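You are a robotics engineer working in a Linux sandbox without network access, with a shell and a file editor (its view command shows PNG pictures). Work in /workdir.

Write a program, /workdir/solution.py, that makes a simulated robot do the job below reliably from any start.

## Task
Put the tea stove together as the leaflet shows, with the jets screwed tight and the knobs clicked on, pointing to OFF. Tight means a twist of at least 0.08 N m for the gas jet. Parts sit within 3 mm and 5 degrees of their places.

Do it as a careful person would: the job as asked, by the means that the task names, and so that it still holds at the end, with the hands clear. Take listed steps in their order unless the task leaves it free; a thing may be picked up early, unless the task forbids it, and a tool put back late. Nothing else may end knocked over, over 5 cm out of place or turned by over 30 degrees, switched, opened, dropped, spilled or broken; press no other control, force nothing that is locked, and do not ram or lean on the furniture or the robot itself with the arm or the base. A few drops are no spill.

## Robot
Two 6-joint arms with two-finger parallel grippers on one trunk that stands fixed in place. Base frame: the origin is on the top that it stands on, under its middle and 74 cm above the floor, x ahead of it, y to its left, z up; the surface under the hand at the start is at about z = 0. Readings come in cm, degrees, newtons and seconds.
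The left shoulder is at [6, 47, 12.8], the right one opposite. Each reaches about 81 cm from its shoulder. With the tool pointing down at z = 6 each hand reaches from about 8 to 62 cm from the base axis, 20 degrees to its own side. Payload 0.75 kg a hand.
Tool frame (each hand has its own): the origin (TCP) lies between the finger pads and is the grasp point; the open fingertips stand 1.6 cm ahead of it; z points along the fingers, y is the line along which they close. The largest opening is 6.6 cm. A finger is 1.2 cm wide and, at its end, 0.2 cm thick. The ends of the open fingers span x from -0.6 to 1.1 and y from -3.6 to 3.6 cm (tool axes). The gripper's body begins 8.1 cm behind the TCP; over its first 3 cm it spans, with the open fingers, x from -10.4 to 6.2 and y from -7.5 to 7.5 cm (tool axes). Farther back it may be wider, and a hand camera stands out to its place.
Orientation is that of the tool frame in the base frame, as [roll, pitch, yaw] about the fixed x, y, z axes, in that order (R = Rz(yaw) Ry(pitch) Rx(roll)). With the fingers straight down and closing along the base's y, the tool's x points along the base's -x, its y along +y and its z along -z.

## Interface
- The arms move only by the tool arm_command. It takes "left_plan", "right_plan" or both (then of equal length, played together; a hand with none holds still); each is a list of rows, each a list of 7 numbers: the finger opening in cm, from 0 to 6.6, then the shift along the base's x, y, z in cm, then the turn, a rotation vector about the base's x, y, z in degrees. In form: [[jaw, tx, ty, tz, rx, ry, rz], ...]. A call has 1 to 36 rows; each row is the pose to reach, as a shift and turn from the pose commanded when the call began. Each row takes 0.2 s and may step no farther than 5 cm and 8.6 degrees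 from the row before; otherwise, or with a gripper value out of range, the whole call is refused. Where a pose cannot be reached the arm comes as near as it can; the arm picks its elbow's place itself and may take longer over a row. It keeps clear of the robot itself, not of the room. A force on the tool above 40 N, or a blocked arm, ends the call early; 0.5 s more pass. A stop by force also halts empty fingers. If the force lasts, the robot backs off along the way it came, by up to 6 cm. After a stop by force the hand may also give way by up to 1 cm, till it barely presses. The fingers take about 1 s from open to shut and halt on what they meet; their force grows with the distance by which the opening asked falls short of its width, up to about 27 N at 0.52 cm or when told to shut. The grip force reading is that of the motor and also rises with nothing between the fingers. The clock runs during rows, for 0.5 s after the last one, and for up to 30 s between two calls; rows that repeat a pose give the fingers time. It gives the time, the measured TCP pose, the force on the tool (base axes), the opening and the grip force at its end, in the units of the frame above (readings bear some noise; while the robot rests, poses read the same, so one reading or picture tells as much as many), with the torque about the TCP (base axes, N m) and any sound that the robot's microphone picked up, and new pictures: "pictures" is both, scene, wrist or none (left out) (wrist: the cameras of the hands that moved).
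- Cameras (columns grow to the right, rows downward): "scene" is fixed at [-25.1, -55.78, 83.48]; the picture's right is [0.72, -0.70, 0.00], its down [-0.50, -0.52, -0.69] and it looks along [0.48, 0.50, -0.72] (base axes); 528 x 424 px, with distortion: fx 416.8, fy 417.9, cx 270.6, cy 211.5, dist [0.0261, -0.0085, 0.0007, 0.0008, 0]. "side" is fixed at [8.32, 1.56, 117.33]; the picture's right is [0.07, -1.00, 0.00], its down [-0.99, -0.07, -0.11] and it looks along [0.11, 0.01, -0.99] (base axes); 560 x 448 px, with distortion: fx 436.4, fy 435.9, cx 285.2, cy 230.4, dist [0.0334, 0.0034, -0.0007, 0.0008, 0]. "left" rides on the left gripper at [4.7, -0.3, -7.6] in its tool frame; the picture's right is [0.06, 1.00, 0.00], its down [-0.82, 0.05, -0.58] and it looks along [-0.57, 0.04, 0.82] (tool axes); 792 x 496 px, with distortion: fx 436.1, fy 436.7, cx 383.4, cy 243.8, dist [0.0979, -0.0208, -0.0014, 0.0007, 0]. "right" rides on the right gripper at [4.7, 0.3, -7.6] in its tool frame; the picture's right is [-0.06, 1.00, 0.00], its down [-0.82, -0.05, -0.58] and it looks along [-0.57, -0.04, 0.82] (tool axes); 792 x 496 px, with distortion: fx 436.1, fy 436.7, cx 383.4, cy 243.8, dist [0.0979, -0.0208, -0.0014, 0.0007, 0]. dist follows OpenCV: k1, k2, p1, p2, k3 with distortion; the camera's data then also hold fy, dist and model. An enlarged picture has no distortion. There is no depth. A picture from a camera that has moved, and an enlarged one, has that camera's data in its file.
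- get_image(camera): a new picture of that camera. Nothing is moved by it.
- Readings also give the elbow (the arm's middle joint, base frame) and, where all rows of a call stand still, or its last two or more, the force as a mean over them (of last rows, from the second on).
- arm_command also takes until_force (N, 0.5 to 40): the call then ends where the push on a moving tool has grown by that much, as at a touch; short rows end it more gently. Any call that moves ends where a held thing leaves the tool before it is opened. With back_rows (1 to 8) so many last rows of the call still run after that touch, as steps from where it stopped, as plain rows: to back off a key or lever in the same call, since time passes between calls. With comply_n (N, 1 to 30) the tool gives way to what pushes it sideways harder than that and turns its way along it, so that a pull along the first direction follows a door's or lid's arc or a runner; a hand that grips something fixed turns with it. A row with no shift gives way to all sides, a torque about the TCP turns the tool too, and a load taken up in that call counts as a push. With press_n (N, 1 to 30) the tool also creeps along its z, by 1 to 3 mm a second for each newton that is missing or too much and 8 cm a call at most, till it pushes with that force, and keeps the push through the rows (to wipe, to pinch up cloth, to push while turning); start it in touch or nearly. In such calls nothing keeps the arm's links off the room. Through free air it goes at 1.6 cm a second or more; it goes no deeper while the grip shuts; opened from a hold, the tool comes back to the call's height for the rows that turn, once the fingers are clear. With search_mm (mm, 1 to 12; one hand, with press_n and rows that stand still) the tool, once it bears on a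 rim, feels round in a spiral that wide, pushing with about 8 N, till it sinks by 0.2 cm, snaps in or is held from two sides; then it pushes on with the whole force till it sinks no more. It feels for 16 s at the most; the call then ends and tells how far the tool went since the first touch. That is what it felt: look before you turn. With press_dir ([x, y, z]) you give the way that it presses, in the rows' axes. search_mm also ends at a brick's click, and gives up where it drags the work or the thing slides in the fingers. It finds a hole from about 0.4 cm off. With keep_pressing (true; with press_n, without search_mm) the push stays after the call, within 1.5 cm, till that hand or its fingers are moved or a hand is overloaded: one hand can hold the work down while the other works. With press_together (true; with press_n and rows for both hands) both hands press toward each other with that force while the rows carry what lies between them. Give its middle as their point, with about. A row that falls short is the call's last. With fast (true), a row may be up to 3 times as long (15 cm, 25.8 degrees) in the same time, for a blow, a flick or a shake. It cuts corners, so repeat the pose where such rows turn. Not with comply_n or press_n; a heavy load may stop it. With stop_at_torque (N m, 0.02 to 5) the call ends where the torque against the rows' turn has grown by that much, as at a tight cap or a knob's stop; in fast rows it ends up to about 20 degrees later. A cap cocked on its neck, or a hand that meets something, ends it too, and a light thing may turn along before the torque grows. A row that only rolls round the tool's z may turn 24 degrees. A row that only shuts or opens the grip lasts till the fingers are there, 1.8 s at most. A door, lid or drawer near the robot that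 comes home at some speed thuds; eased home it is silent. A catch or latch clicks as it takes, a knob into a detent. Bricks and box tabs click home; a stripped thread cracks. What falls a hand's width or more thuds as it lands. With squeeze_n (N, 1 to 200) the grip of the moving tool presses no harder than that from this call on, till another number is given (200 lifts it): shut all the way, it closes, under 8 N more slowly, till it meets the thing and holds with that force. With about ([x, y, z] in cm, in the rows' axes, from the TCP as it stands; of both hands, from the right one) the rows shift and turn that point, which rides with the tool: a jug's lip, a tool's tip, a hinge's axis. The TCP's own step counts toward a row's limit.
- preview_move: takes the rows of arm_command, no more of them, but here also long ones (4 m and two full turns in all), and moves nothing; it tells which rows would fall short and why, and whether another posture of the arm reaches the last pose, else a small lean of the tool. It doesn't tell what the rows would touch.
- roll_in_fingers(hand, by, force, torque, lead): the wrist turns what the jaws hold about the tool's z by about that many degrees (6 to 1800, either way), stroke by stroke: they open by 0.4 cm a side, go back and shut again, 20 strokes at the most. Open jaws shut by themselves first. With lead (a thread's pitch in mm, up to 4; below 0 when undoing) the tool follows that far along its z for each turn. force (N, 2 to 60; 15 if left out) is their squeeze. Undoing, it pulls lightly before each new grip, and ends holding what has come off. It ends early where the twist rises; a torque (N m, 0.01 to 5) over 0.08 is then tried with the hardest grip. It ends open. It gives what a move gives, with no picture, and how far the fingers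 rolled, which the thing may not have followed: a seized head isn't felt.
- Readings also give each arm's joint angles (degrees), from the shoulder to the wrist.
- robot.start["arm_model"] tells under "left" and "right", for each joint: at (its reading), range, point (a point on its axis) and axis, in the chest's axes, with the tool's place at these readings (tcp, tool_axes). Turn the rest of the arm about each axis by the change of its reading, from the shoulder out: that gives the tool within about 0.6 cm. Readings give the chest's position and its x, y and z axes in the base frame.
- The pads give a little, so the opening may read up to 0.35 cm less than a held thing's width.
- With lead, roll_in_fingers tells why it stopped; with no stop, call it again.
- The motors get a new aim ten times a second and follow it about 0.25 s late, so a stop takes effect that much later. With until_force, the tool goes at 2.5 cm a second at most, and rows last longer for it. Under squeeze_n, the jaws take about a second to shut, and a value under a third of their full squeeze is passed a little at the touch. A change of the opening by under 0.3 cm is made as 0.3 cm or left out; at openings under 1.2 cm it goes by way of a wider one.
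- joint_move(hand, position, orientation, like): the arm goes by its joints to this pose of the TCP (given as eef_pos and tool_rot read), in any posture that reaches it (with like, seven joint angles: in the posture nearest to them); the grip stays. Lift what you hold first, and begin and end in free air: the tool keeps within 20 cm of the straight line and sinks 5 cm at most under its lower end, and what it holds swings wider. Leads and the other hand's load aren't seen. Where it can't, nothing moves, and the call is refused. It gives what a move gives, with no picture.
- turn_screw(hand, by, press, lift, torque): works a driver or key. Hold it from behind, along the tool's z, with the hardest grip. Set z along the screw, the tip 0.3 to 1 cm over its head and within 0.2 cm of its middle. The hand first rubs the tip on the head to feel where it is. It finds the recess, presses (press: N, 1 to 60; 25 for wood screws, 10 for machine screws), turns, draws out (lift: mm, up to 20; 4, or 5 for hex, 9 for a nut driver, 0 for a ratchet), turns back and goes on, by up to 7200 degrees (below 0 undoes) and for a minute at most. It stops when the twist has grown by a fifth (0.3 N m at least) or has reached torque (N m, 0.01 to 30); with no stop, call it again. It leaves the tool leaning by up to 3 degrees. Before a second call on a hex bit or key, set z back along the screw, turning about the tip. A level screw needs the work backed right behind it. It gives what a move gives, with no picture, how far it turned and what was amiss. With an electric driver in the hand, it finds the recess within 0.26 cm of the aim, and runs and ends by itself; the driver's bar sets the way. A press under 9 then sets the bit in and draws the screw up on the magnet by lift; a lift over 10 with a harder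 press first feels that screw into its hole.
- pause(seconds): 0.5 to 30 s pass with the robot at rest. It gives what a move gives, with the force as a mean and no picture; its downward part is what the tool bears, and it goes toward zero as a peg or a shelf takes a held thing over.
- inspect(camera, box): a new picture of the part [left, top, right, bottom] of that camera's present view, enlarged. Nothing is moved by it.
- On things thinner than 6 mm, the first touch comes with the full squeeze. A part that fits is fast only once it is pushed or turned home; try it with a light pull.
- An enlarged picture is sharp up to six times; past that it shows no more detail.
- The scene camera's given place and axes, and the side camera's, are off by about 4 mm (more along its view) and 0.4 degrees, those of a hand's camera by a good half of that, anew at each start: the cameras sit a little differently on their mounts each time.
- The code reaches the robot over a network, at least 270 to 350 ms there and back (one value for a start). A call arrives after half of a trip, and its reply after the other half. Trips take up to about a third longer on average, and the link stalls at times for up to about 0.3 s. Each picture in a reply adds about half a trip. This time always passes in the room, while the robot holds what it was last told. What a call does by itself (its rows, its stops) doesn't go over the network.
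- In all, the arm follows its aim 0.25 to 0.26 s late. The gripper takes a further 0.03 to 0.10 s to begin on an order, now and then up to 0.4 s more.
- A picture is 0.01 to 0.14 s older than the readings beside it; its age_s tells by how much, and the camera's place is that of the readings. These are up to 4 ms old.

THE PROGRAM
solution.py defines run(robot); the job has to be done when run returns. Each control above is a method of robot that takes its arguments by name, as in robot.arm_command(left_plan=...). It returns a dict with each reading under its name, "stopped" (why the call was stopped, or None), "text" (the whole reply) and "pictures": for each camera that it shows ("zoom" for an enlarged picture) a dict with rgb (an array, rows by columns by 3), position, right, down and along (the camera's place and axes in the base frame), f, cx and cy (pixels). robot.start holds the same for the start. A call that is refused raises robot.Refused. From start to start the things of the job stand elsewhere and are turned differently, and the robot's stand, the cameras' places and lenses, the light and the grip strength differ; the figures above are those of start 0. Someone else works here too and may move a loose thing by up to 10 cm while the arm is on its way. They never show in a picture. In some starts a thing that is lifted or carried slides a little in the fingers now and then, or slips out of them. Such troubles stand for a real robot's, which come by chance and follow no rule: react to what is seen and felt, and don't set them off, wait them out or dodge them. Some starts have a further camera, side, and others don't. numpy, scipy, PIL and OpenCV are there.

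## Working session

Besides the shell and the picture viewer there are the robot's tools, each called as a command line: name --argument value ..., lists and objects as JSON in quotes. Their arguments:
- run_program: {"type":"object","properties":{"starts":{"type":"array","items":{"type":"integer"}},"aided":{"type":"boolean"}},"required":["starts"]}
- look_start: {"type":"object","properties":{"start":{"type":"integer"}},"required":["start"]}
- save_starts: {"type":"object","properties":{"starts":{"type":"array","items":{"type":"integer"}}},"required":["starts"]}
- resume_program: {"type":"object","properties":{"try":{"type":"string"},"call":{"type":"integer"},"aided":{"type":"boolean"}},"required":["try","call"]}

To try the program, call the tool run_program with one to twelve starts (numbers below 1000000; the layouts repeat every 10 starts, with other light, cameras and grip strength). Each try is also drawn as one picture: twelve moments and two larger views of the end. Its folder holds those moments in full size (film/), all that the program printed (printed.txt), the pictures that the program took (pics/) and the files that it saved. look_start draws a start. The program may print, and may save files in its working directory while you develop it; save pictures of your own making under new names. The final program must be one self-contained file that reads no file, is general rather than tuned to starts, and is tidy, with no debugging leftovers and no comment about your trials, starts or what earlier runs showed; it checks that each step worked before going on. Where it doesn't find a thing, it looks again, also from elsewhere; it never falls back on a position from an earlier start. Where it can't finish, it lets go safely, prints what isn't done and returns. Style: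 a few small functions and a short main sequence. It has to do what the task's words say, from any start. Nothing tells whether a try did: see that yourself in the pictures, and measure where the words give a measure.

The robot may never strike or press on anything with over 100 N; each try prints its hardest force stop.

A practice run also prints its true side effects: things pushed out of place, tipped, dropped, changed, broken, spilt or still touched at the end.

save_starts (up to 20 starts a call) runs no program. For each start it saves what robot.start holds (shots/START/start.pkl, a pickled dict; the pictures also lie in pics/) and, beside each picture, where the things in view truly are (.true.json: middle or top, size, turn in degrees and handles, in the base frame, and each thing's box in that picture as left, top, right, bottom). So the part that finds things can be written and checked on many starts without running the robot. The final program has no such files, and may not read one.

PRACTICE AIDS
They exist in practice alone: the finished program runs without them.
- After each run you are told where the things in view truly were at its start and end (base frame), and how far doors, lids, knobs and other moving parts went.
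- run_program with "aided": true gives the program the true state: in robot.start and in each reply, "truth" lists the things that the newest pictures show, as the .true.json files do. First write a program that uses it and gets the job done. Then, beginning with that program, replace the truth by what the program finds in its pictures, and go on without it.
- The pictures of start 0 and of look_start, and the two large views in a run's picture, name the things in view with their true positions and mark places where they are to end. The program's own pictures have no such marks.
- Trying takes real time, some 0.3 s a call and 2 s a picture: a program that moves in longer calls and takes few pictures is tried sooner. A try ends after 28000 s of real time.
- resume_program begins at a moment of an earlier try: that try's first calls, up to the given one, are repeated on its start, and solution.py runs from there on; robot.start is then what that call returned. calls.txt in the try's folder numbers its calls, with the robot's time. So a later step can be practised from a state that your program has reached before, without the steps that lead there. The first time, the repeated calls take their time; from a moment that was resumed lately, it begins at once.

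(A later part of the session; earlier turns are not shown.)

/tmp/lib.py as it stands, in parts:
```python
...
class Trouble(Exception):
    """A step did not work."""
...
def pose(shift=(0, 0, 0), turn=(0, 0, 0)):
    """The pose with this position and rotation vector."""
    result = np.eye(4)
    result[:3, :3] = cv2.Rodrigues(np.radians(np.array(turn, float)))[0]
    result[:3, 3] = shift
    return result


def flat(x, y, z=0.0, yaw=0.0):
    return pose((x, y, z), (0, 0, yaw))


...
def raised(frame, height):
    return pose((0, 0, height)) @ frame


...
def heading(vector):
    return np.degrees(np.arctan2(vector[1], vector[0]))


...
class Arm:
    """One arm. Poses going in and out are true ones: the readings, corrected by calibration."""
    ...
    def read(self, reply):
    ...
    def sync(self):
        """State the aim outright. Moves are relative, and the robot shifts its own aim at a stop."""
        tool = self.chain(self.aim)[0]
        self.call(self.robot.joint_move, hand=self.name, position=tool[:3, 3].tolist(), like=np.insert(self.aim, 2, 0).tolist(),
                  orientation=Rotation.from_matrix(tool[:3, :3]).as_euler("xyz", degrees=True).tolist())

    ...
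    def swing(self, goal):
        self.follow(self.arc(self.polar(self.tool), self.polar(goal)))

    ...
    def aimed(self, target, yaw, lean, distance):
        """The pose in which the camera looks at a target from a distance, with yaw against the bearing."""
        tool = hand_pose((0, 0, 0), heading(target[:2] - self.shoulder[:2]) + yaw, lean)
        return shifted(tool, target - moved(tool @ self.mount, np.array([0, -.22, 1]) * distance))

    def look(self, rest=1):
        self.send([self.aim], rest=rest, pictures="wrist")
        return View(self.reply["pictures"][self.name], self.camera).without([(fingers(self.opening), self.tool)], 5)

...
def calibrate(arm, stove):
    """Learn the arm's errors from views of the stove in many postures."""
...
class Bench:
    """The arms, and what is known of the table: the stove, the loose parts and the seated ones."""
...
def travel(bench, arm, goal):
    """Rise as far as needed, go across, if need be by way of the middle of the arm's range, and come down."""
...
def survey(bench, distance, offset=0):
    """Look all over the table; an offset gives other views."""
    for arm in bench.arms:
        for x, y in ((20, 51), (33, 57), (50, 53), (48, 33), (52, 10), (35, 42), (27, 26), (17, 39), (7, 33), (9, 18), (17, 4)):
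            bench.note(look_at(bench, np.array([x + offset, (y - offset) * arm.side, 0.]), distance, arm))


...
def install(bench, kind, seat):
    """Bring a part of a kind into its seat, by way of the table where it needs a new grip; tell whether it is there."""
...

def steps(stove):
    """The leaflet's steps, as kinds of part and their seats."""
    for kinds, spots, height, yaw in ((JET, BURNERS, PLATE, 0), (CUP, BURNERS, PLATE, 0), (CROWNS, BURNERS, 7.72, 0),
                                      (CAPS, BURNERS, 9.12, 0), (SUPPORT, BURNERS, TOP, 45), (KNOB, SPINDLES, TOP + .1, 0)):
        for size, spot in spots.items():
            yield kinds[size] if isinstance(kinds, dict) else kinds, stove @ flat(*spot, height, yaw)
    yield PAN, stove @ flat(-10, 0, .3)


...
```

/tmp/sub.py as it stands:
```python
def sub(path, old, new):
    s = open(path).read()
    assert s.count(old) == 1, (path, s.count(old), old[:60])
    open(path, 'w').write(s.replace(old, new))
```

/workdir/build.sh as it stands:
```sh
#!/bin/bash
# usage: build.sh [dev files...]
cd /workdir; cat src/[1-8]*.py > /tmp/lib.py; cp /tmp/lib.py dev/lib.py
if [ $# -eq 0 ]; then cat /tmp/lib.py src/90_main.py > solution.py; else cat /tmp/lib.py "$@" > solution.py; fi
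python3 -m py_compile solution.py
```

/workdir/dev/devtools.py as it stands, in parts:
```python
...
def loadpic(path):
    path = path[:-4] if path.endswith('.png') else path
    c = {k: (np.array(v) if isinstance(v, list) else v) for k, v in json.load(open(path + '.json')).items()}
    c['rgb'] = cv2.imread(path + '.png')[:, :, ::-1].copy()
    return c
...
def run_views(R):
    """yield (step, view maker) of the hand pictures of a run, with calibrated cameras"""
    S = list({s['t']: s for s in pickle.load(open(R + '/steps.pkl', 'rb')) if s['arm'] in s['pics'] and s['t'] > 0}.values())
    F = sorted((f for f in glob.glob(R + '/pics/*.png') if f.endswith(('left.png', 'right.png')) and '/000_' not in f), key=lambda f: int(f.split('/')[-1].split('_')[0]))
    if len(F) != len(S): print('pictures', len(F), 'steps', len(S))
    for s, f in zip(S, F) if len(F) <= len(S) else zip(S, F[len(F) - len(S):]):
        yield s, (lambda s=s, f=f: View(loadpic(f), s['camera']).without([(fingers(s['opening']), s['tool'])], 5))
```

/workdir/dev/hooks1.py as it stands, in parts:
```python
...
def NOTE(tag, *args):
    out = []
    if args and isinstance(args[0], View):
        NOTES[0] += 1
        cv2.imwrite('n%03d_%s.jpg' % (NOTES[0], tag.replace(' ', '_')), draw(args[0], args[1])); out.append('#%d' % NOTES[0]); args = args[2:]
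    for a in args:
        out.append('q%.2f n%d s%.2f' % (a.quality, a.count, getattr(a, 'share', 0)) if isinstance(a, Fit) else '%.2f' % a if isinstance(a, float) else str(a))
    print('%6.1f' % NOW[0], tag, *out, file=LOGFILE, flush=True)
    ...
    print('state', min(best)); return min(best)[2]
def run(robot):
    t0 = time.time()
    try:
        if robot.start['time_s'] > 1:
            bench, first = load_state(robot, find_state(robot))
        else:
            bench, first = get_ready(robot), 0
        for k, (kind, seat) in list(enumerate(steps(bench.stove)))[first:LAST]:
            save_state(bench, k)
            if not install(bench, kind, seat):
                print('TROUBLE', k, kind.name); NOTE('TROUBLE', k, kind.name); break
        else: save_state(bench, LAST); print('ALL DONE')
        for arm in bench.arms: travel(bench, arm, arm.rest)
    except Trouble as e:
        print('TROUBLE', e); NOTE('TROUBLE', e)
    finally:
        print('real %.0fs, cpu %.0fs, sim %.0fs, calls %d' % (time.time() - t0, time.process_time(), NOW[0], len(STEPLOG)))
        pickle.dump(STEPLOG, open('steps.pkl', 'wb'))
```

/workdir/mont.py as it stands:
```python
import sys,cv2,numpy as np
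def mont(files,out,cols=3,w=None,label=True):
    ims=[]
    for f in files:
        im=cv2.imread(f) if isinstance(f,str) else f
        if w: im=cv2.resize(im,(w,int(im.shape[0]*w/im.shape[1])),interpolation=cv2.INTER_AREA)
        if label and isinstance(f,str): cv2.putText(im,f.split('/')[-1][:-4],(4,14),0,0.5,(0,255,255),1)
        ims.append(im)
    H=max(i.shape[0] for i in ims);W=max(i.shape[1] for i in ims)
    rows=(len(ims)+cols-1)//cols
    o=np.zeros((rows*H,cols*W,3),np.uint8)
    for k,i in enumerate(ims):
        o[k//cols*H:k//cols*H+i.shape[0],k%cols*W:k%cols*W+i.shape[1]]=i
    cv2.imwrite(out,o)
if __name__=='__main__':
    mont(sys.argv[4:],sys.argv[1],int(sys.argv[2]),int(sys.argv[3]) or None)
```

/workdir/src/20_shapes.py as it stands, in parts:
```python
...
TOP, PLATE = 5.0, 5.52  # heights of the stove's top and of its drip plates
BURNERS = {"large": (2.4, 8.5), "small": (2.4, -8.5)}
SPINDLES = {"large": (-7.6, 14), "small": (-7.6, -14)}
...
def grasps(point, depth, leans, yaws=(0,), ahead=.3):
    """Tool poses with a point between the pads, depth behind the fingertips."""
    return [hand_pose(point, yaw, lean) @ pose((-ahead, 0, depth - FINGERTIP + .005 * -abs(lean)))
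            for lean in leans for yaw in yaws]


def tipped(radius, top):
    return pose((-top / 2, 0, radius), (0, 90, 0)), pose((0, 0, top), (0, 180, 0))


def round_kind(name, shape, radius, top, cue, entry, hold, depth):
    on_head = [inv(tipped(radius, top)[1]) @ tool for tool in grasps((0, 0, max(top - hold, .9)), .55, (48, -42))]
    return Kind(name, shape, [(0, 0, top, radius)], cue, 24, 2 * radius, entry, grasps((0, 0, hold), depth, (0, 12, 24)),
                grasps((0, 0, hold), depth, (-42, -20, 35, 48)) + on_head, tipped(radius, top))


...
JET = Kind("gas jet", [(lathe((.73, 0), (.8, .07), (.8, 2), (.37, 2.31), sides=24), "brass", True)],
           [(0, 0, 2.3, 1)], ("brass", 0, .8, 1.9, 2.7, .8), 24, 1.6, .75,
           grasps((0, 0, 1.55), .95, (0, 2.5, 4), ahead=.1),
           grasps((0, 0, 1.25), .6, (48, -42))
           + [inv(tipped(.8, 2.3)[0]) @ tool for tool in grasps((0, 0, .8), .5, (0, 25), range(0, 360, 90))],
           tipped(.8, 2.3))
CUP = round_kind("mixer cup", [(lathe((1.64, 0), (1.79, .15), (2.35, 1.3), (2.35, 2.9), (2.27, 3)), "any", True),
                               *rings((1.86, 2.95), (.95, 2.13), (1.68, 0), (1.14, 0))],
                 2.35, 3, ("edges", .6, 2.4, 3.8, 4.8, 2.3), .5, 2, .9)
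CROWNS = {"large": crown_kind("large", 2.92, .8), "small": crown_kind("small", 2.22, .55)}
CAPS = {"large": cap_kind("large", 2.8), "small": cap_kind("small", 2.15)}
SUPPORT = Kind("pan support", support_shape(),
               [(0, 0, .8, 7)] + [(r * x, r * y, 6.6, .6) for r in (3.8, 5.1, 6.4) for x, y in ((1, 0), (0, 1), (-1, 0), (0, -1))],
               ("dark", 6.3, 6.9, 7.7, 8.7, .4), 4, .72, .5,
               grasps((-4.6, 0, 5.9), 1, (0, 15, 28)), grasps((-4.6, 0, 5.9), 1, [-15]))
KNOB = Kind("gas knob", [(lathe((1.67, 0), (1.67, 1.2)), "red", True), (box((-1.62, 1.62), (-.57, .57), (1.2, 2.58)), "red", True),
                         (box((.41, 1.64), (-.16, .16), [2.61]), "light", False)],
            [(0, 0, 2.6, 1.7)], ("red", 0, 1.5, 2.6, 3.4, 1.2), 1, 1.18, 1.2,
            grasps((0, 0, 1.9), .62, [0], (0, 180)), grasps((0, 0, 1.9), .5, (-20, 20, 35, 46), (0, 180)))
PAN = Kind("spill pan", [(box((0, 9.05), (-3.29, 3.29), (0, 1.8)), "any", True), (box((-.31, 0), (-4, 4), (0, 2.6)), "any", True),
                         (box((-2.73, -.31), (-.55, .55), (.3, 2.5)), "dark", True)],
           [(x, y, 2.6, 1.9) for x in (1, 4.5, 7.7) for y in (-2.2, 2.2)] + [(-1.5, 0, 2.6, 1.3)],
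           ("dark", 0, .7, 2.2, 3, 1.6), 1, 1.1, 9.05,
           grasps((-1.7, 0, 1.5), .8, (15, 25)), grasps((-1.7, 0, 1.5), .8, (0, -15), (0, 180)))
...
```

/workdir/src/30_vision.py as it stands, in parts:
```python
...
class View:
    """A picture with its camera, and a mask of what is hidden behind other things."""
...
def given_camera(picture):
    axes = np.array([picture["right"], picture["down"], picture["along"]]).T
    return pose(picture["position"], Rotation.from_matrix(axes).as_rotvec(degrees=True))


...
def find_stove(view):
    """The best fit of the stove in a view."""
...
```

```bash
cd /workdir; grep -v -E " (stove|  adv) " runs/039_start37/notes.txt | cut -c1-150 | head -60; cd runs/039_start37; python3 ../../mont.py /tmp/a.png 4 400 $(ls n*_pick.jpg n*_held.jpg n*_seen.jpg | sort | sed -n '4,9p;$p') $(ls n*_pick.jpg | tail -1)
```

```text
1214.6 STATE 6
1227.4 seen #1 1.3s large burner cap 32.0,44.4,0.9 t0 q0.88
1234.4 seen #2 1.4s 
1241.5 seen #3 1.2s 
1248.8 seen #4 1.3s 
1256.9 seen #5 1.4s 
1266.0 seen #6 1.4s 
1273.5 seen #7 1.4s 
1280.3 seen #8 1.0s 
1287.5 seen #9 1.0s 
1293.7 seen #10 1.5s spill pan 20.3,-8.4,1.5 t0 q0.89
1300.7 seen #11 1.9s 
1317.3 seen #12 1.2s 
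1324.2 seen #13 1.0s 
1331.6 seen #14 1.5s 
1339.7 seen #15 1.6s 
1349.0 seen #16 1.8s 
1358.5 seen #17 1.5s pan support 51.0,-40.0,3.3 t1 q0.93
1368.1 seen #18 1.6s gas knob 22.9,6.5,1.2 t0 q0.97
1377.7 seen #19 1.0s 
1385.0 seen #20 1.2s 
1391.5 seen #21 1.6s 
1398.6 seen #22 1.6s gas knob 22.9,6.6,1.2 t0 q0.97
1414.5 seen #23 1.0s large burner cap 32.1,44.4,1.2 t180 q0.98
1414.5 flip large burner cap left [33.  40.   1.8] 180.00
1421.8 pick #24 q1.00 n101 s1.00 [ 0.04  0.04 -0.   -0.12  0.05  0.44]
1437.6 gripped 5.43 [-0.22 -0.07  0.01  0.27  0.56 -0.34]
1445.7 held #25 q1.00 n105 s0.79 [-0.02  0.15  0.   -0.12  0.18  0.7 ]
1454.9 set down 0.28
1458.5 FLIPPED
1465.8 seen #26 1.4s large burner cap 33.1,39.9,0.9 t0 q0.98
1465.8 plan large burner cap left [33.07 39.92  0.95] [-14.69  28.01   2.42   0.82  -0.01 -12.     0.  ] seat
1473.2 pick #27 q1.00 n89 s0.80 [ 0.07  0.04  0.02 -0.11  0.16  1.64]
1484.1 gripped 5.43 [ 0.07  0.03  0.08  0.04 -0.04  0.32]
1495.7 held #28 q0.91 n100 s0.77 [-0.01 -0.   -0.01  0.12  0.55 -0.29]
1498.3 held #30 q0.71 n100 s0.77 [-0.01 -0.    0.01 -0.07 -0.24 -0.32]
1506.7 lowered [ 0.04 -0.   -0.22  0.1   0.2   0.12]
1516.3 check #33 q0.97 n64 s1.00 [ -0.02  -0.06  -0.14   0.25   0.47 -30.93]
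1516.3 STATE 7
1530.9 seen #34 1.6s small burner cap 34.5,-40.7,0.9 t0 q1.00
1530.9 flip small burner cap right [ 33.   -43.1    2.15] 90.00
1544.2 pick #35 q1.00 n54 s0.52 [-0.01  0.06  0.03 -0.14 -0.03 -3.36]
1555.3 gripped 4.13 [-0.01 -0.06  0.07  0.18  0.45  0.3 ]
1558.4 reply stopped in row 1 (right hand): the held thing left the tool; the commanded pose is now the measured one
1558.4 FLIP FAILED the right arm stopped: stopped in row 1 (right hand): the held thing left the tool; the commanded pose is now the measured one
1558.4 TROUBLE the right arm stopped: stopped in row 1 (right hand): the held thing left the tool; the commanded pose is now the measured one
```

View /tmp/a.png

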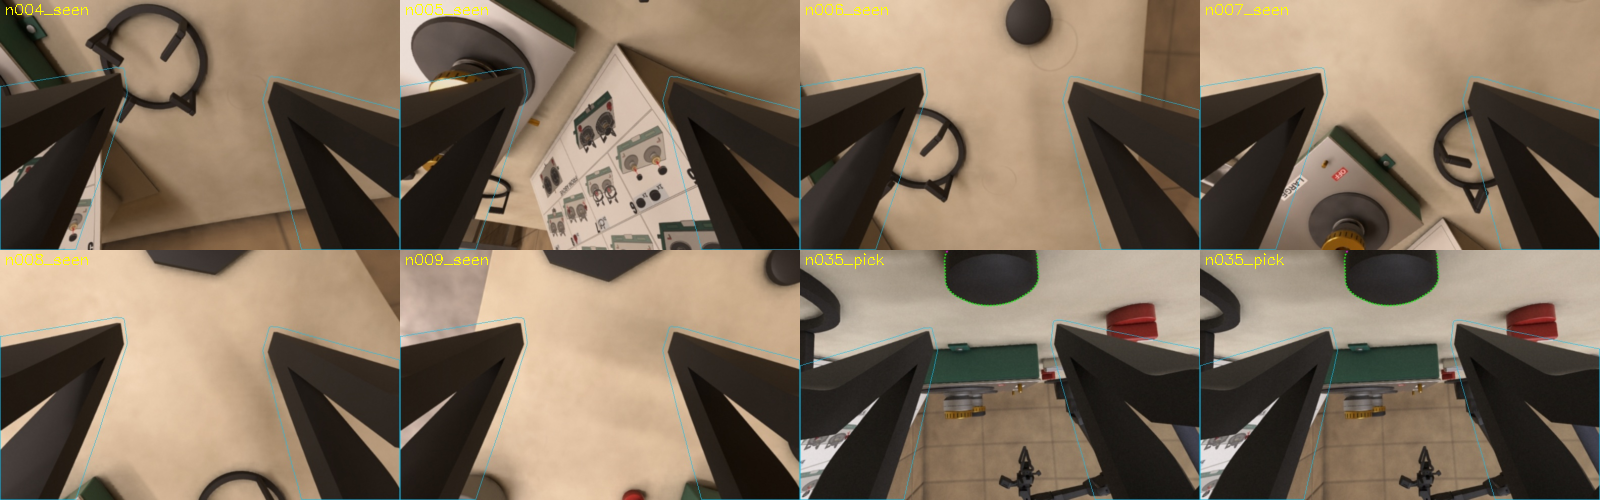

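```bash
cd /workdir; cat > /tmp/e5.py <<'E'
exec(open('/tmp/sub.py').read())
S='src/20_shapes.py'; V='src/30_vision.py'; B='src/60_bench.py'; K='src/70_skills.py'
sub(S,'''    on_head = [inv(tipped(radius, top)[1]) @ tool for tool in grasps((0, 0, max(top - hold, .9)), .55, (48, -42))]
''','''    """A round part. Only one with markings shows which way up it is, and can be righted if it falls over."""
    rests = () if all(solid for _, _, solid in shape) else tipped(radius, top)
    on_head = [inv(rest) @ tool for rest in rests[1:] for tool in grasps((0, 0, max(top - hold, .9)), .55, (48, -42))]
''')
sub(S,'+ on_head, tipped(radius, top))','+ on_head, rests)')
a=open(K).read(); i=a.index('def steps')
open(K,'w').write(a[:i].rstrip()+'\n')
open('src/80_steps.py','w').write('''

# ---------------------------------------------------------------- the job

def steps(stove):
    """The leaflet's steps, as kinds of part and their seats."""
    for kinds, spots, height, yaw in ((JET, BURNERS, PLATE, 0), (CUP, BURNERS, PLATE, 0), (CROWNS, BURNERS, 7.72, 0),
                                      (CAPS, BURNERS, 9.12, 0), (SUPPORT, BURNERS, TOP, 45), (KNOB, SPINDLES, TOP + .1, 0)):
        for size, spot in spots.items():
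            yield kinds[size] if isinstance(kinds, dict) else kinds, stove @ flat(*spot, height, yaw)
    yield PAN, stove @ flat(-10, 0, .3)


def locate_stove(robot, arms):
    """The stove's pose, from the fixed cameras or, failing that, from a hand's camera."""
    fits = [find_stove(View(robot.get_image(camera=name)["pictures"][name]))
            for name in ("side", "scene") if name in robot.start["pictures"]]
    for arm in arms:
        if max(fit.quality for fit in fits) < .5:
            arm.swing(arm.aimed(np.array([36, 0, TOP]), 0, 15, 40))
            fits.append(find_stove(arm.look()))
            arm.swing(arm.rest)
    fit = max(fits, key=lambda fit: fit.quality)
    NOTE("stove found", *fits)
    if fit.quality < .4:
        raise Trouble("the stove was not found")
    return flat(*fit.pose[:2, 3], 0, heading(fit.pose[:, 0]))


def get_ready(robot):
    """Find the stove, calibrate both arms on it, and find the parts."""
    arms = [Arm(robot, name) for name in ("left", "right")]
    for arm in arms:
        arm.sync()
        arm.swing(raised(arm.tool, max(0, 24 - arm.tool[2, 3])))
        arm.swing(arm.rest)
    bench = Bench(arms, locate_stove(robot, arms))
    for arm in arms:
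        calibrate(arm, bench.stove)
        travel(bench, arm, arm.rest)
    survey(bench, 34)
    return bench
''')
open('src/90_main.py','w').write('''

def run(robot):
    try:
        bench = get_ready(robot)
    except Trouble as trouble:
        print(f"Nothing is put together, as {trouble}.")
        return
    to_do = list(steps(bench.stove))
    while to_do and install(bench, *to_do[0]):
        to_do.pop(0)
    for arm in bench.arms:
        with suppress(Trouble):
            travel(bench, arm, arm.rest)
    if to_do:
        print("Not put on:", ", ".join(kind.name for kind, _ in to_do))
    else:
        print("The stove is put together.")
''')
E
python3 /tmp/e5.py; echo "LAST = 13" > dev/last.py; ./build.sh dev/hooks1.py dev/last.py
cd dev; cat > s9.py <<'E'
exec(open('lib.py').read()); exec(open('devtools.py').read())
for R in sorted(glob.glob('../runs/03[045]_*')):
    o=[]
    for f in sorted(glob.glob(R+'/pics/*_s*.png')):
        if '/000_' in f: continue
        fit=find_stove(View(loadpic(f))); o.append('%s %.2f'%(f.split('_')[-1][:2],fit.quality))
    print(R[-2:],*o,end=' | ')
s,mk=next(run_views('../runs/035_start31')); v=mk(); v.camera=given_camera(s['pics'][s['arm']]); f=find_stove(v); print('\nhand',f.quality,f.pose[:3,3])
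s,mk=next(run_views('../runs/035_start35')); v=mk(); v.camera=given_camera(s['pics'][s['arm']]); f=find_stove(v); print('hand',f.quality,f.pose[:3,3])
E
python3 s9.py
```

```text
20 si 0.97 sc 0.99 | 21 si 0.97 sc 0.84 | 22 si 0.95 sc 0.97 | 23 si 0.99 sc 0.88 | 24 si 0.98 sc 0.97 | 25 si 0.96 sc 0.94 | 26 si 0.97 sc 0.99 | 27 si 0.92 sc 0.99 | 28 si 0.98 sc 0.89 | 29 si 0.97 sc 0.97 | 20 si 0.98 sc 0.99 | 21 si 0.97 sc 0.85 | 22 si 0.95 sc 0.97 | 23 si 0.99 sc 0.89 | 24 si 0.98 sc 0.97 | 25 si 0.96 sc 0.95 | 26 si 0.97 sc 0.99 | 27 si 0.92 sc 0.99 | 28 si 0.98 sc 0.89 | 29 si 0.97 sc 0.97 | 30 si 0.97 sc 0.64 | 31 si 0.99 sc 0.75 | 32 si 0.97 sc 0.63 | 33 si 0.99 sc 0.80 | 34 si 0.96 sc 0.99 | 35 si 0.99 sc 1.00 | 36 si 1.00 sc 0.98 | 37 si 1.00 sc 0.96 | 38 si 0.99 sc 0.57 | 39 si 0.96 sc 0.99 | 
hand 0.9190089981168976 [39.64  3.73  0.1 ]
hand 0.974392144943926 [38.94 -8.96 -0.35]
```

```bash
cd /workdir/dev; cat > s9.py <<'E'
exec(open('lib.py').read()); exec(open('devtools.py').read())
ST={0:(34.6,0),4:(34.6,0),1:(39.5,5),8:(39.5,5),2:(39.5,-5),3:(39.5,-5),7:(39.5,-5),9:(39.5,-5),5:(39.5,-10),6:(34.6,10)}
for R in sorted(glob.glob('../runs/03[05]_*')):
    o=[]
    for f in sorted(glob.glob(R+'/pics/*_s*.png')):
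        if '/000_' in f: continue
        fit=find_stove(View(loadpic(f))); o.append('%s %.2f %s %.1f'%(f.split('_')[-1][:2],fit.quality,(fit.pose[:3,3]-(*ST[int(R[-1])],0)).round(1),heading(fit.pose[:,0])))
    print(R[-2:],*o)
print([('side' in pickle.load(open(f'../shots/{s}/start.pkl','rb'))['pictures'])*1 for s in range(20)])
E
python3 s9.py
```

```text
20 si 0.97 [0.  0.  0.6] 0.3 sc 0.99 [ 0.1 -0.7  0.1] -0.2
21 si 0.97 [0.3 1.1 0. ] -0.1 sc 0.84 [0.2 0.  0.6] -0.2
22 si 0.95 [ 0.1 -0.2  0. ] 0.0 sc 0.97 [-0.5 -0.   0.2] 0.1
23 si 0.99 [ 0.1 -0.4  0.5] -0.1 sc 0.88 [-0.   1.   0.9] 0.3
24 si 0.98 [0.5 0.4 0.4] 0.1 sc 0.97 [ 0.6 -0.5  0.1] -0.5
25 si 0.96 [ 0.4  0.4 -0. ] -0.2 sc 0.94 [ 0.9 -0.5  1.1] -0.0
26 si 0.97 [ 0.7 -0.4  0.7] 0.2 sc 0.99 [-0.3 -1.2  0.1] 0.4
27 si 0.92 [-0.5  0.4  0. ] -0.2 sc 0.99 [-0.7  0.8  0.7] 0.3
28 si 0.98 [-0.6 -0.2  0.1] 0.0 sc 0.89 [ 0.9 -0.2  0.1] -0.0
29 si 0.97 [-0.  -0.   0.2] 0.3 sc 0.97 [-0.1 -0.1  0.5] -0.2
30 si 0.97 [-0.4  0.   0.2] -0.1 sc 0.64 [-0.7 -1.3 -0. ] -0.0
31 si 0.99 [ 0.2 -0.4  0.7] -0.1 sc 0.75 [ 1.2 -0.6  0.5] -0.3
32 si 0.97 [ 0.1 -0.4  0.2] 0.2 sc 0.63 [ 0.  -0.4  0.3] 0.4
33 si 0.99 [-0.   0.4  0.5] 0.1 sc 0.80 [ 0.4 -0.5  0.5] -0.1
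34 si 0.96 [-0.1 -0.4 -0. ] -0.0 sc 0.99 [-0.8 -0.1  0.3] 0.2
35 si 0.99 [0.4 0.4 0. ] -0.1 sc 1.00 [-0.   0.5  0.8] 0.1
36 si 1.00 [-0.4 -0.2  0.3] 0.0 sc 0.98 [-1.3 -1.5 -0.5] -0.4
37 si 1.00 [ 0.1 -0.4  0.4] 0.2 sc 0.96 [ 0.4 -0.3  0.4] 0.3
38 si 0.99 [-0.1  0.3  0.1] -0.0 sc 0.57 [-1.8 -1.8 -0.1] -0.5
39 si 0.96 [-0.2 -0.  -0.1] -0.2 sc 0.99 [-0.9 -0.6  0.1] 0.4
[1, 1, 1, 1, 1, 1, 1, 1, 1, 1, 1, 1, 1, 1, 1, 1, 1, 1, 1, 1]
```

```bash
cd /workdir; cat > dev/last.py <<'E'
LAST = 13
_ready = get_ready
def get_ready(robot):
    robot.start['pictures'].pop('side', None)
    return _ready(robot)
E
./build.sh dev/hooks1.py dev/last.py
```

```text
(no output)
```

run_program --starts '[40,41,42,43,44,45,46,47,48,49]'

```text
start 40: the program ran to its end; ended at 2095 s after 1262 calls; force stops 0; side effects: none; picture: runs/040_start40/film.png
truly, at the start (base frame, cm): pan support middle [35.1, 32.7, 3.3], turned -142.0 degrees; mixer cup middle [9.7, 23.4, 1.5], turned 100.0 degrees; large flame crown middle [6.3, -32.3, 1.0], turned 170.0 degrees; large burner cap middle [22.5, 50.7, 0.9], turned 11.0 degrees; pan support middle [47.0, -26.6, 3.3], turned 16.0 degrees; mixer cup middle [26.1, -33.1, 1.5], turned 5.0 degrees; small flame crown middle [8.3, 12.4, 1.0], turned -176.0 degrees; small burner cap middle [24.5, -24.2, 0.9], turned -174.0 degrees; spill pan middle [14.3, -3.7, 1.3], turned -106.0 degrees; gas jet middle [15.0, 6.9, 0.8], turned 169.0 degrees; gas knob middle [28.8, 19.2, 1.3], turned 160.0 degrees; gas jet middle [33.1, -32.5, 0.8], turned -31.0 degrees; gas knob middle [10.7, -15.4, 1.3], turned -150.0 degrees
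truly, at the end (base frame, cm): pan support middle [37.0, 8.5, 8.3], turned -180.0 degrees; mixer cup middle [36.9, 8.5, 7.0], turned 141.0 degrees; large flame crown middle [37.0, 8.4, 8.7], turned -67.0 degrees; large burner cap middle [36.9, 8.4, 9.9], turned 85.0 degrees; pan support middle [40.6, -10.2, 8.7], turned 17.0 degrees; mixer cup middle [36.9, -8.5, 7.0], turned 12.0 degrees; small flame crown middle [37.0, -8.6, 8.7], turned 137.0 degrees; small burner cap middle [36.9, -8.6, 9.9], turned 158.0 degrees; spill pan middle [27.7, 0.1, 1.6], turned -90.0 degrees; gas jet middle [36.9, 8.5, 6.7], turned -1.0 degrees; gas knob middle [26.9, 14.0, 6.4], turned -90.0 degrees; gas jet middle [36.9, -8.5, 6.7], turned -9.0 degrees; gas knob middle [26.9, -14.0, 6.4], turned -89.0 degrees
Trying again, as the spill pan slid in the fingers.
ALL DONE
real 1836s, cpu 81s, sim 2095s, calls 1279

start 41: the program ran to its end; ended at 2255 s after 1122 calls; force stops 0; side effects: none; picture: runs/040_start41/film.png
truly, at the start (base frame, cm): pan support middle [49.2, 31.7, 3.3], turned 128.0 degrees; mixer cup middle [20.2, 30.1, 1.5], turned 53.0 degrees; large flame crown middle [16.6, -31.2, 1.0], turned 156.0 degrees; large burner cap middle [53.6, 46.7, 0.9], turned -110.0 degrees; pan support middle [36.7, -29.4, 3.3], turned 100.0 degrees; mixer cup middle [34.6, -46.8, 1.5], turned -84.0 degrees; small flame crown middle [42.9, 52.3, 1.0], turned 62.0 degrees; small burner cap middle [20.3, -44.0, 0.9], turned 3.0 degrees; spill pan middle [19.0, -0.4, 1.3], turned -79.0 degrees; gas jet middle [23.7, 13.5, 0.8], turned -168.0 degrees; gas knob middle [33.2, 30.1, 1.3], turned -54.0 degrees; gas jet middle [54.4, -15.6, 0.8], turned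 -73.0 degrees; gas knob middle [19.7, -14.6, 1.3], turned -42.0 degrees
truly, at the end (base frame, cm): pan support middle [49.2, 31.7, 3.3], turned 128.0 degrees; mixer cup middle [42.0, 13.5, 7.0], turned 23.0 degrees; large flame crown middle [16.6, -31.2, 1.0], turned 156.0 degrees; large burner cap middle [53.6, 46.7, 0.9], turned -110.0 degrees; pan support middle [36.6, -29.5, 3.3], turned 101.0 degrees; mixer cup middle [41.9, -3.5, 7.0], turned -46.0 degrees; small flame crown middle [42.9, 52.3, 1.0], turned 62.0 degrees; small burner cap middle [20.3, -44.0, 0.9], turned 3.0 degrees; spill pan middle [19.0, -0.4, 1.3], turned -79.0 degrees; gas jet middle [41.9, 13.5, 6.7], turned -94.0 degrees; gas knob middle [33.2, 30.1, 1.3], turned -54.0 degrees; gas jet middle [41.9, -3.5, 6.7], turned 18.0 degrees; gas knob middle [19.7, -14.6, 1.3], turned -42.0 degrees
Trying again, as the mixer cup is not where it was.
Trying again, as the mixer cup is out of reach.
Trying again, as the mixer cup is not where it was.
No mixer cup was found.
TROUBLE 3 mixer cup
real 1943s, cpu 238s, sim 2255s, calls 1139

start 42: the program ran to its end; ended at 1944 s after 1049 calls; force stops 0; side effects: none; picture: runs/040_start42/film.png
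truly, at the start (base frame, cm): pan support middle [45.1, 21.3, 3.3], turned 126.0 degrees; mixer cup middle [21.1, 17.9, 1.5], turned -56.0 degrees; large flame crown middle [31.5, -50.8, 1.0], turned -22.0 degrees; large burner cap middle [43.3, 41.5, 0.9], turned -96.0 degrees; pan support middle [49.0, -37.7, 3.3], turned -50.0 degrees; mixer cup middle [42.0, -55.6, 1.5], turned 39.0 degrees; small flame crown middle [33.4, 38.4, 1.0], turned -17.0 degrees; small burner cap middle [32.1, -29.3, 0.9], turned 55.0 degrees; spill pan middle [18.5, -25.2, 1.3], turned 41.0 degrees; gas jet middle [25.1, 7.0, 0.8], turned 107.0 degrees; gas knob middle [26.8, -6.0, 1.3], turned -132.0 degrees; gas jet middle [16.2, -3.9, 0.8], turned 16.0 degrees; gas knob middle [24.1, -13.9, 1.3], turned 66.0 degrees
truly, at the end (base frame, cm): pan support middle [45.1, 21.3, 3.3], turned 126.0 degrees; mixer cup middle [16.3, 20.0, 2.2], turned -44.0 degrees; large flame crown middle [31.5, -50.8, 1.0], turned -22.0 degrees; large burner cap middle [43.3, 41.5, 0.9], turned -96.0 degrees; pan support middle [49.0, -37.7, 3.3], turned -50.0 degrees; mixer cup middle [41.9, 3.5, 7.0], turned -173.0 degrees; small flame crown middle [33.4, 38.4, 1.0], turned -17.0 degrees; small burner cap middle [32.1, -29.3, 0.9], turned 55.0 degrees; spill pan middle [18.5, -25.2, 1.3], turned 41.0 degrees; gas jet middle [41.9, 3.5, 6.7], turned -102.0 degrees; gas knob middle [26.8, -6.0, 1.3], turned -132.0 degrees; gas jet middle [41.9, -13.5, 6.7], turned 39.0 degrees; gas knob middle [24.1, -13.9, 1.3], turned 66.0 degrees
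Trying again, as the gas jet slid in the fingers.
Trying again, as the mixer cup is not where it was.
Trying again, as the mixer cup is not where it was.
No mixer cup was found.
TROUBLE 3 mixer cup
real 1678s, cpu 154s, sim 1944s, calls 1066

start 43: the program ran to its end; ended at 2111 s after 1246 calls; force stops 0; side effects: none; picture: runs/040_start43/film.png
truly, at the start (base frame, cm): pan support middle [45.4, 23.5, 3.3], turned 144.0 degrees; mixer cup middle [34.3, 39.3, 1.5], turned -64.0 degrees; large flame crown middle [17.4, -29.8, 1.0], turned 76.0 degrees; large burner cap middle [23.6, 6.2, 0.9], turned 91.0 degrees; pan support middle [52.8, -35.9, 3.3], turned -175.0 degrees; mixer cup middle [32.8, -31.8, 1.5], turned -91.0 degrees; small flame crown middle [21.5, 31.3, 1.0], turned 81.0 degrees; small burner cap middle [24.0, -46.1, 0.9], turned -157.0 degrees; spill pan middle [17.2, -9.6, 1.3], turned 93.0 degrees; gas jet middle [19.4, 18.0, 0.8], turned 147.0 degrees; gas knob middle [59.6, 2.8, 1.3], turned 53.0 degrees; gas jet middle [27.1, -14.2, 0.8], turned 94.0 degrees; gas knob middle [20.2, -19.8, 1.3], turned 19.0 degrees
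truly, at the end (base frame, cm): pan support middle [42.0, 3.4, 8.3], turned 90.0 degrees; mixer cup middle [41.9, 3.5, 7.0], turned -90.0 degrees; large flame crown middle [41.9, 3.5, 8.7], turned -48.0 degrees; large burner cap middle [41.9, 3.5, 9.9], turned 96.0 degrees; pan support middle [41.9, -13.6, 8.3], turned 180.0 degrees; mixer cup middle [41.8, -13.5, 7.0], turned -83.0 degrees; small flame crown middle [41.9, -13.5, 8.7], turned -13.0 degrees; small burner cap middle [41.9, -13.5, 9.9], turned 24.0 degrees; spill pan middle [32.7, -4.9, 1.6], turned -90.0 degrees; gas jet middle [41.9, 3.5, 6.7], turned -124.0 degrees; gas knob middle [31.9, 9.0, 6.4], turned -90.0 degrees; gas jet middle [41.9, -13.5, 6.7], turned 125.0 degrees; gas knob middle [31.9, -19.0, 6.4], turned -90.0 degrees
Trying again, as the right arm stopped: stopped in row 6 (right hand): the held thing left the tool; the commanded pose is now the measured one.
ALL DONE
real 1831s, cpu 105s, sim 2111s, calls 1263

start 44: the program ran to its end; ended at 2084 s after 1170 calls; force stops 0; side effects: none; picture: runs/040_start44/film.png
truly, at the start (base frame, cm): pan support middle [40.1, 27.5, 3.3], turned -163.0 degrees; mixer cup middle [12.6, 19.4, 1.5], turned -110.0 degrees; large flame crown middle [18.6, -31.0, 1.0], turned 174.0 degrees; large burner cap middle [42.0, 43.6, 0.9], turned -11.0 degrees; pan support middle [41.2, -28.8, 3.3], turned -82.0 degrees; mixer cup middle [38.4, -46.5, 1.5], turned 124.0 degrees; small flame crown middle [29.0, 50.7, 1.0], turned -166.0 degrees; small burner cap middle [20.0, -16.8, 0.9], turned 31.0 degrees; spill pan middle [15.7, 1.0, 1.3], turned -171.0 degrees; gas jet middle [17.3, 13.2, 0.8], turned 3.0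 degrees; gas knob middle [8.7, -14.8, 1.3], turned 177.0 degrees; gas jet middle [26.9, -34.3, 0.8], turned -91.0 degrees; gas knob middle [12.7, -22.8, 1.3], turned -39.0 degrees
truly, at the end (base frame, cm): pan support middle [36.9, 8.4, 8.3], turned -180.0 degrees; mixer cup middle [36.9, 8.5, 7.0], turned -89.0 degrees; large flame crown middle [36.9, 8.5, 8.7], turned 37.0 degrees; large burner cap middle [36.9, 8.5, 9.9], turned -25.0 degrees; pan support middle [36.9, -8.5, 8.3], turned -90.0 degrees; mixer cup middle [36.9, -8.5, 7.0], turned 175.0 degrees; small flame crown middle [36.9, -8.6, 8.7], turned 79.0 degrees; small burner cap middle [36.8, -8.6, 9.9], turned 16.0 degrees; spill pan middle [27.7, 0.1, 1.6], turned -90.0 degrees; gas jet middle [36.9, 8.5, 6.7], turned 36.0 degrees; gas knob middle [26.9, 14.0, 6.4], turned -91.0 degrees; gas jet middle [36.9, -8.5, 6.7], turned -74.0 degrees; gas knob middle [26.9, -14.0, 6.4], turned -90.0 degrees
Trying again, as the left arm stopped: stopped in row 1 (left hand): the held thing left the tool; the commanded pose is now the measured one.
ALL DONE
real 1780s, cpu 102s, sim 2084s, calls 1187

start 45: the program ran to its end; ended at 2341 s after 1415 calls; force stops 0; side effects: none; picture: runs/040_start45/film.png
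truly, at the start (base frame, cm): pan support middle [52.3, 23.4, 3.3], turned 178.0 degrees; mixer cup middle [39.5, 17.8, 1.5], turned 23.0 degrees; large flame crown middle [8.6, -31.7, 1.0], turned -132.0 degrees; large burner cap middle [20.4, 13.1, 0.9], turned -160.0 degrees; pan support middle [46.5, -39.6, 3.3], turned 143.0 degrees; mixer cup middle [33.5, -54.9, 1.5], turned 110.0 degrees; small flame crown middle [31.0, 30.1, 1.0], turned 108.0 degrees; small burner cap middle [22.8, -35.6, 0.9], turned 102.0 degrees; spill pan middle [10.0, -14.3, 1.3], turned 23.0 degrees; gas jet middle [22.5, 3.3, 0.8], turned -49.0 degrees; gas knob middle [24.9, -12.3, 1.3], turned -85.0 degrees; gas jet middle [28.3, -40.7, 0.8], turned -2.0 degrees; gas knob middle [31.6, -30.1, 1.3], turned 118.0 degrees; leaflet middle [70.0, -18.3, 13.3], turned -95.0 degrees
truly, at the end (base frame, cm): pan support middle [42.0, -1.5, 8.3], turned 180.0 degrees; mixer cup middle [41.9, -1.6, 7.0], turned -63.0 degrees; large flame crown middle [41.9, -1.5, 8.7], turned -129.0 degrees; large burner cap middle [41.9, -1.5, 9.9], turned -159.0 degrees; pan support middle [42.0, -18.5, 8.3], turned 180.0 degrees; mixer cup middle [41.9, -18.6, 7.0], turned 163.0 degrees; small flame crown middle [41.9, -18.6, 8.7], turned 107.0 degrees; small burner cap middle [41.9, -18.5, 9.9], turned 48.0 degrees; spill pan middle [32.7, -9.9, 1.6], turned -90.0 degrees; gas jet middle [41.9, -1.5, 6.7], turned 76.0 degrees; gas knob middle [31.9, 4.0, 6.4], turned -90.0 degrees; gas jet middle [41.9, -18.5, 6.7], turned 170.0 degrees; gas knob middle [31.9, -24.0, 6.4], turned -90.0 degrees
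Trying again, as the gas jet slid in the fingers.
ALL DONE
real 1995s, cpu 103s, sim 2341s, calls 1432

start 46: the program ran to its end; ended at 2583 s after 1780 calls; force stops 0; side effects: none; picture: runs/040_start46/film.png
truly, at the start (base frame, cm): pan support middle [42.4, 42.5, 3.3], turned 100.0 degrees; mixer cup middle [17.1, 29.3, 1.5], turned 160.0 degrees; large flame crown middle [9.4, -29.4, 1.0], turned 59.0 degrees; large burner cap middle [20.6, 50.5, 0.9], turned -154.0 degrees; pan support middle [33.7, -17.2, 3.3], turned 22.0 degrees; mixer cup middle [10.5, -4.4, 1.5], turned 165.0 degrees; small flame crown middle [40.1, 58.7, 1.0], turned 92.0 degrees; small burner cap middle [44.8, -32.9, 0.9], turned 62.0 degrees; spill pan middle [17.6, 6.7, 1.3], turned 63.0 degrees; gas jet middle [42.5, 31.1, 0.8], turned 158.0 degrees; gas knob middle [48.3, 22.7, 1.3], turned 86.0 degrees; gas jet middle [21.6, -14.6, 0.8], turned -52.0 degrees; gas knob middle [38.7, -43.9, 1.3], turned 3.0 degrees
truly, at the end (base frame, cm): pan support middle [42.4, 42.5, 3.3], turned 100.0 degrees; mixer cup middle [17.1, 29.3, 1.5], turned 160.0 degrees; large flame crown middle [9.4, -29.4, 1.0], turned 59.0 degrees; large burner cap middle [20.6, 50.5, 0.9], turned -154.0 degrees; pan support middle [33.7, -17.2, 3.3], turned 22.0 degrees; mixer cup middle [10.5, -4.4, 1.5], turned 165.0 degrees; small flame crown middle [40.1, 58.7, 1.0], turned 92.0 degrees; small burner cap middle [44.8, -32.9, 0.9], turned 62.0 degrees; spill pan middle [17.6, 6.7, 1.3], turned 63.0 degrees; gas jet middle [36.9, 18.5, 6.7], turned 178.0 degrees; gas knob middle [48.3, 22.7, 1.3], turned 86.0 degrees; gas jet middle [46.0, -43.2, 1.2], turned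 95.0 degrees; gas knob middle [38.7, -43.9, 1.3], turned 3.0 degrees
Trying again, as the gas jet does not go into its seat.
Trying again, as the gas jet does not go into its seat.
Trying again, as the gas jet does not go into its seat.
Trying again, as the gas jet does not go into its seat.
Trying again, as the gas jet does not go into its seat.
Trying again, as the gas jet does not go into its seat.
Trying again, as the gas jet does not go into its seat.
Trying again, as the gas jet does not go into its seat.
Trying again, as the gas jet does not go into its seat.
TROUBLE 1 gas jet
real 2500s, cpu 75s, sim 2583s, calls 1797

start 47: the program ran to its end; ended at 1771 s after 941 calls; force stops 0; side effects: none; picture: runs/040_start47/film.png
truly, at the start (base frame, cm): pan support middle [47.6, 25.6, 3.3], turned -11.0 degrees; mixer cup middle [26.2, 26.4, 1.5], turned -167.0 degrees; large flame crown middle [21.1, -57.0, 1.0], turned 108.0 degrees; large burner cap middle [32.3, 44.9, 0.9], turned 23.0 degrees; pan support middle [50.8, -39.6, 3.3], turned 56.0 degrees; mixer cup middle [13.7, -29.7, 1.5], turned 126.0 degrees; small flame crown middle [23.3, 34.8, 1.0], turned 72.0 degrees; small burner cap middle [34.3, -40.3, 0.9], turned 27.0 degrees; spill pan middle [20.4, -8.0, 1.3], turned -77.0 degrees; gas jet middle [25.6, 13.2, 0.8], turned -162.0 degrees; gas knob middle [22.8, 6.9, 1.3], turned -43.0 degrees; gas jet middle [16.2, 1.8, 0.8], turned 134.0 degrees; gas knob middle [23.1, -30.8, 1.3], turned 93.0 degrees
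truly, at the end (base frame, cm): pan support middle [47.6, 25.6, 3.3], turned -11.0 degrees; mixer cup middle [26.2, 26.4, 1.5], turned -167.0 degrees; large flame crown middle [21.1, -57.0, 1.0], turned 108.0 degrees; large burner cap middle [32.3, 44.9, 0.9], turned 23.0 degrees; pan support middle [50.8, -39.6, 3.3], turned 56.0 degrees; mixer cup middle [13.7, -29.7, 1.5], turned 126.0 degrees; small flame crown middle [23.3, 34.8, 1.0], turned 72.0 degrees; small burner cap middle [34.3, -40.3, 0.9], turned 27.0 degrees; spill pan middle [20.4, -8.0, 1.3], turned -77.0 degrees; gas jet middle [42.5, -0.5, 6.3], turned 102.0 degrees; gas knob middle [22.8, 6.9, 1.3], turned -43.0 degrees; gas jet middle [41.9, 3.5, 6.7], turned -174.0 degrees; gas knob middle [23.1, -30.8, 1.3], turned 93.0 degrees
Trying again, as the gas jet came off its stud.
Trying again, as the gas jet slid in the fingers.
No gas jet was found.
TROUBLE 1 gas jet
real 1459s, cpu 138s, sim 1770s, calls 958

start 48: the program ran to its end; ended at 2264 s after 1330 calls; force stops 0; side effects: none; picture: runs/040_start48/film.png
truly, at the start (base frame, cm): pan support middle [49.0, 35.8, 3.3], turned 17.0 degrees; mixer cup middle [26.9, 39.4, 1.5], turned 99.0 degrees; large flame crown middle [60.1, -32.9, 1.0], turned -90.0 degrees; large burner cap middle [15.1, 33.5, 0.9], turned 3.0 degrees; pan support middle [40.7, -22.8, 3.3], turned -90.0 degrees; mixer cup middle [18.1, 5.9, 1.5], turned -80.0 degrees; small flame crown middle [19.4, 19.2, 1.0], turned -106.0 degrees; small burner cap middle [42.7, -39.0, 0.9], turned 39.0 degrees; spill pan middle [26.1, -19.6, 1.3], turned 165.0 degrees; gas jet middle [36.7, 42.9, 0.8], turned -160.0 degrees; gas knob middle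 [24.5, 52.0, 1.3], turned 69.0 degrees; gas jet middle [36.1, -39.5, 0.8], turned -66.0 degrees; gas knob middle [25.9, -35.1, 1.3], turned 154.0 degrees
truly, at the end (base frame, cm): pan support middle [41.9, 13.4, 8.3], turned 1.0 degrees; mixer cup middle [41.9, 13.5, 7.0], turned 74.0 degrees; large flame crown middle [41.9, 13.5, 8.7], turned 31.0 degrees; large burner cap middle [41.9, 13.5, 9.9], turned 18.0 degrees; pan support middle [41.9, -3.4, 8.3], turned -90.0 degrees; mixer cup middle [41.9, -3.5, 7.0], turned -94.0 degrees; small flame crown middle [42.0, -3.5, 8.7], turned -97.0 degrees; small burner cap middle [42.0, -3.5, 9.9], turned 82.0 degrees; spill pan middle [32.6, 5.1, 1.6], turned -91.0 degrees; gas jet middle [41.9, 13.5, 6.7], turned 41.0 degrees; gas knob middle [31.9, 19.0, 6.4], turned -91.0 degrees; gas jet middle [41.9, -3.5, 6.7], turned 124.0 degrees; gas knob middle [31.9, -9.0, 6.4], turned -90.0 degrees
Trying again, as the gas jet slid in the fingers.
Trying again, as a move of the right arm was refused: row 7 steps farther than a row can; nothing moved.
ALL DONE
real 1951s, cpu 79s, sim 2264s, calls 1346

start 49: the program ran to its end; ended at 1762 s after 1062 calls; force stops 0; side effects: none; picture: runs/040_start49/film.png
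truly, at the start (base frame, cm): pan support middle [44.5, 30.7, 3.3], turned 18.0 degrees; mixer cup middle [29.1, 39.5, 1.5], turned -51.0 degrees; large flame crown middle [30.5, -54.3, 1.0], turned 144.0 degrees; large burner cap middle [40.3, 45.8, 0.9], turned -97.0 degrees; pan support middle [50.6, -35.4, 3.3], turned 155.0 degrees; mixer cup middle [53.0, -16.7, 1.5], turned -167.0 degrees; small flame crown middle [25.4, 1.9, 1.0], turned 1.0 degrees; small burner cap middle [31.5, -30.3, 0.9], turned -86.0 degrees; spill pan middle [18.7, -31.3, 1.3], turned 100.0 degrees; gas jet middle [25.2, -3.7, 0.8], turned 137.0 degrees; gas knob middle [16.5, 1.2, 1.3], turned -78.0 degrees; gas jet middle [34.2, -36.7, 0.8], turned 5.0 degrees; gas knob middle [21.3, -12.1, 1.3], turned -74.0 degrees
truly, at the end (base frame, cm): pan support middle [41.9, 3.5, 8.3], turned 0.0 degrees; mixer cup middle [41.9, 3.4, 7.0], turned -85.0 degrees; large flame crown middle [41.9, 3.5, 8.7], turned -63.0 degrees; large burner cap middle [41.9, 3.5, 9.9], turned -143.0 degrees; pan support middle [42.0, -13.5, 8.3], turned 180.0 degrees; mixer cup middle [41.9, -13.5, 7.0], turned 62.0 degrees; small flame crown middle [41.9, -13.5, 8.7], turned 32.0 degrees; small burner cap middle [41.9, -13.5, 9.9], turned -82.0 degrees; spill pan middle [32.6, -5.1, 1.6], turned -89.0 degrees; gas jet middle [41.9, 3.5, 6.7], turned -90.0 degrees; gas knob middle [31.9, 9.0, 6.4], turned -90.0 degrees; gas jet middle [41.9, -13.5, 6.7], turned 18.0 degrees; gas knob middle [31.9, -19.0, 6.4], turned -91.0 degrees
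ALL DONE
real 1520s, cpu 73s, sim 1761s, calls 1079
```

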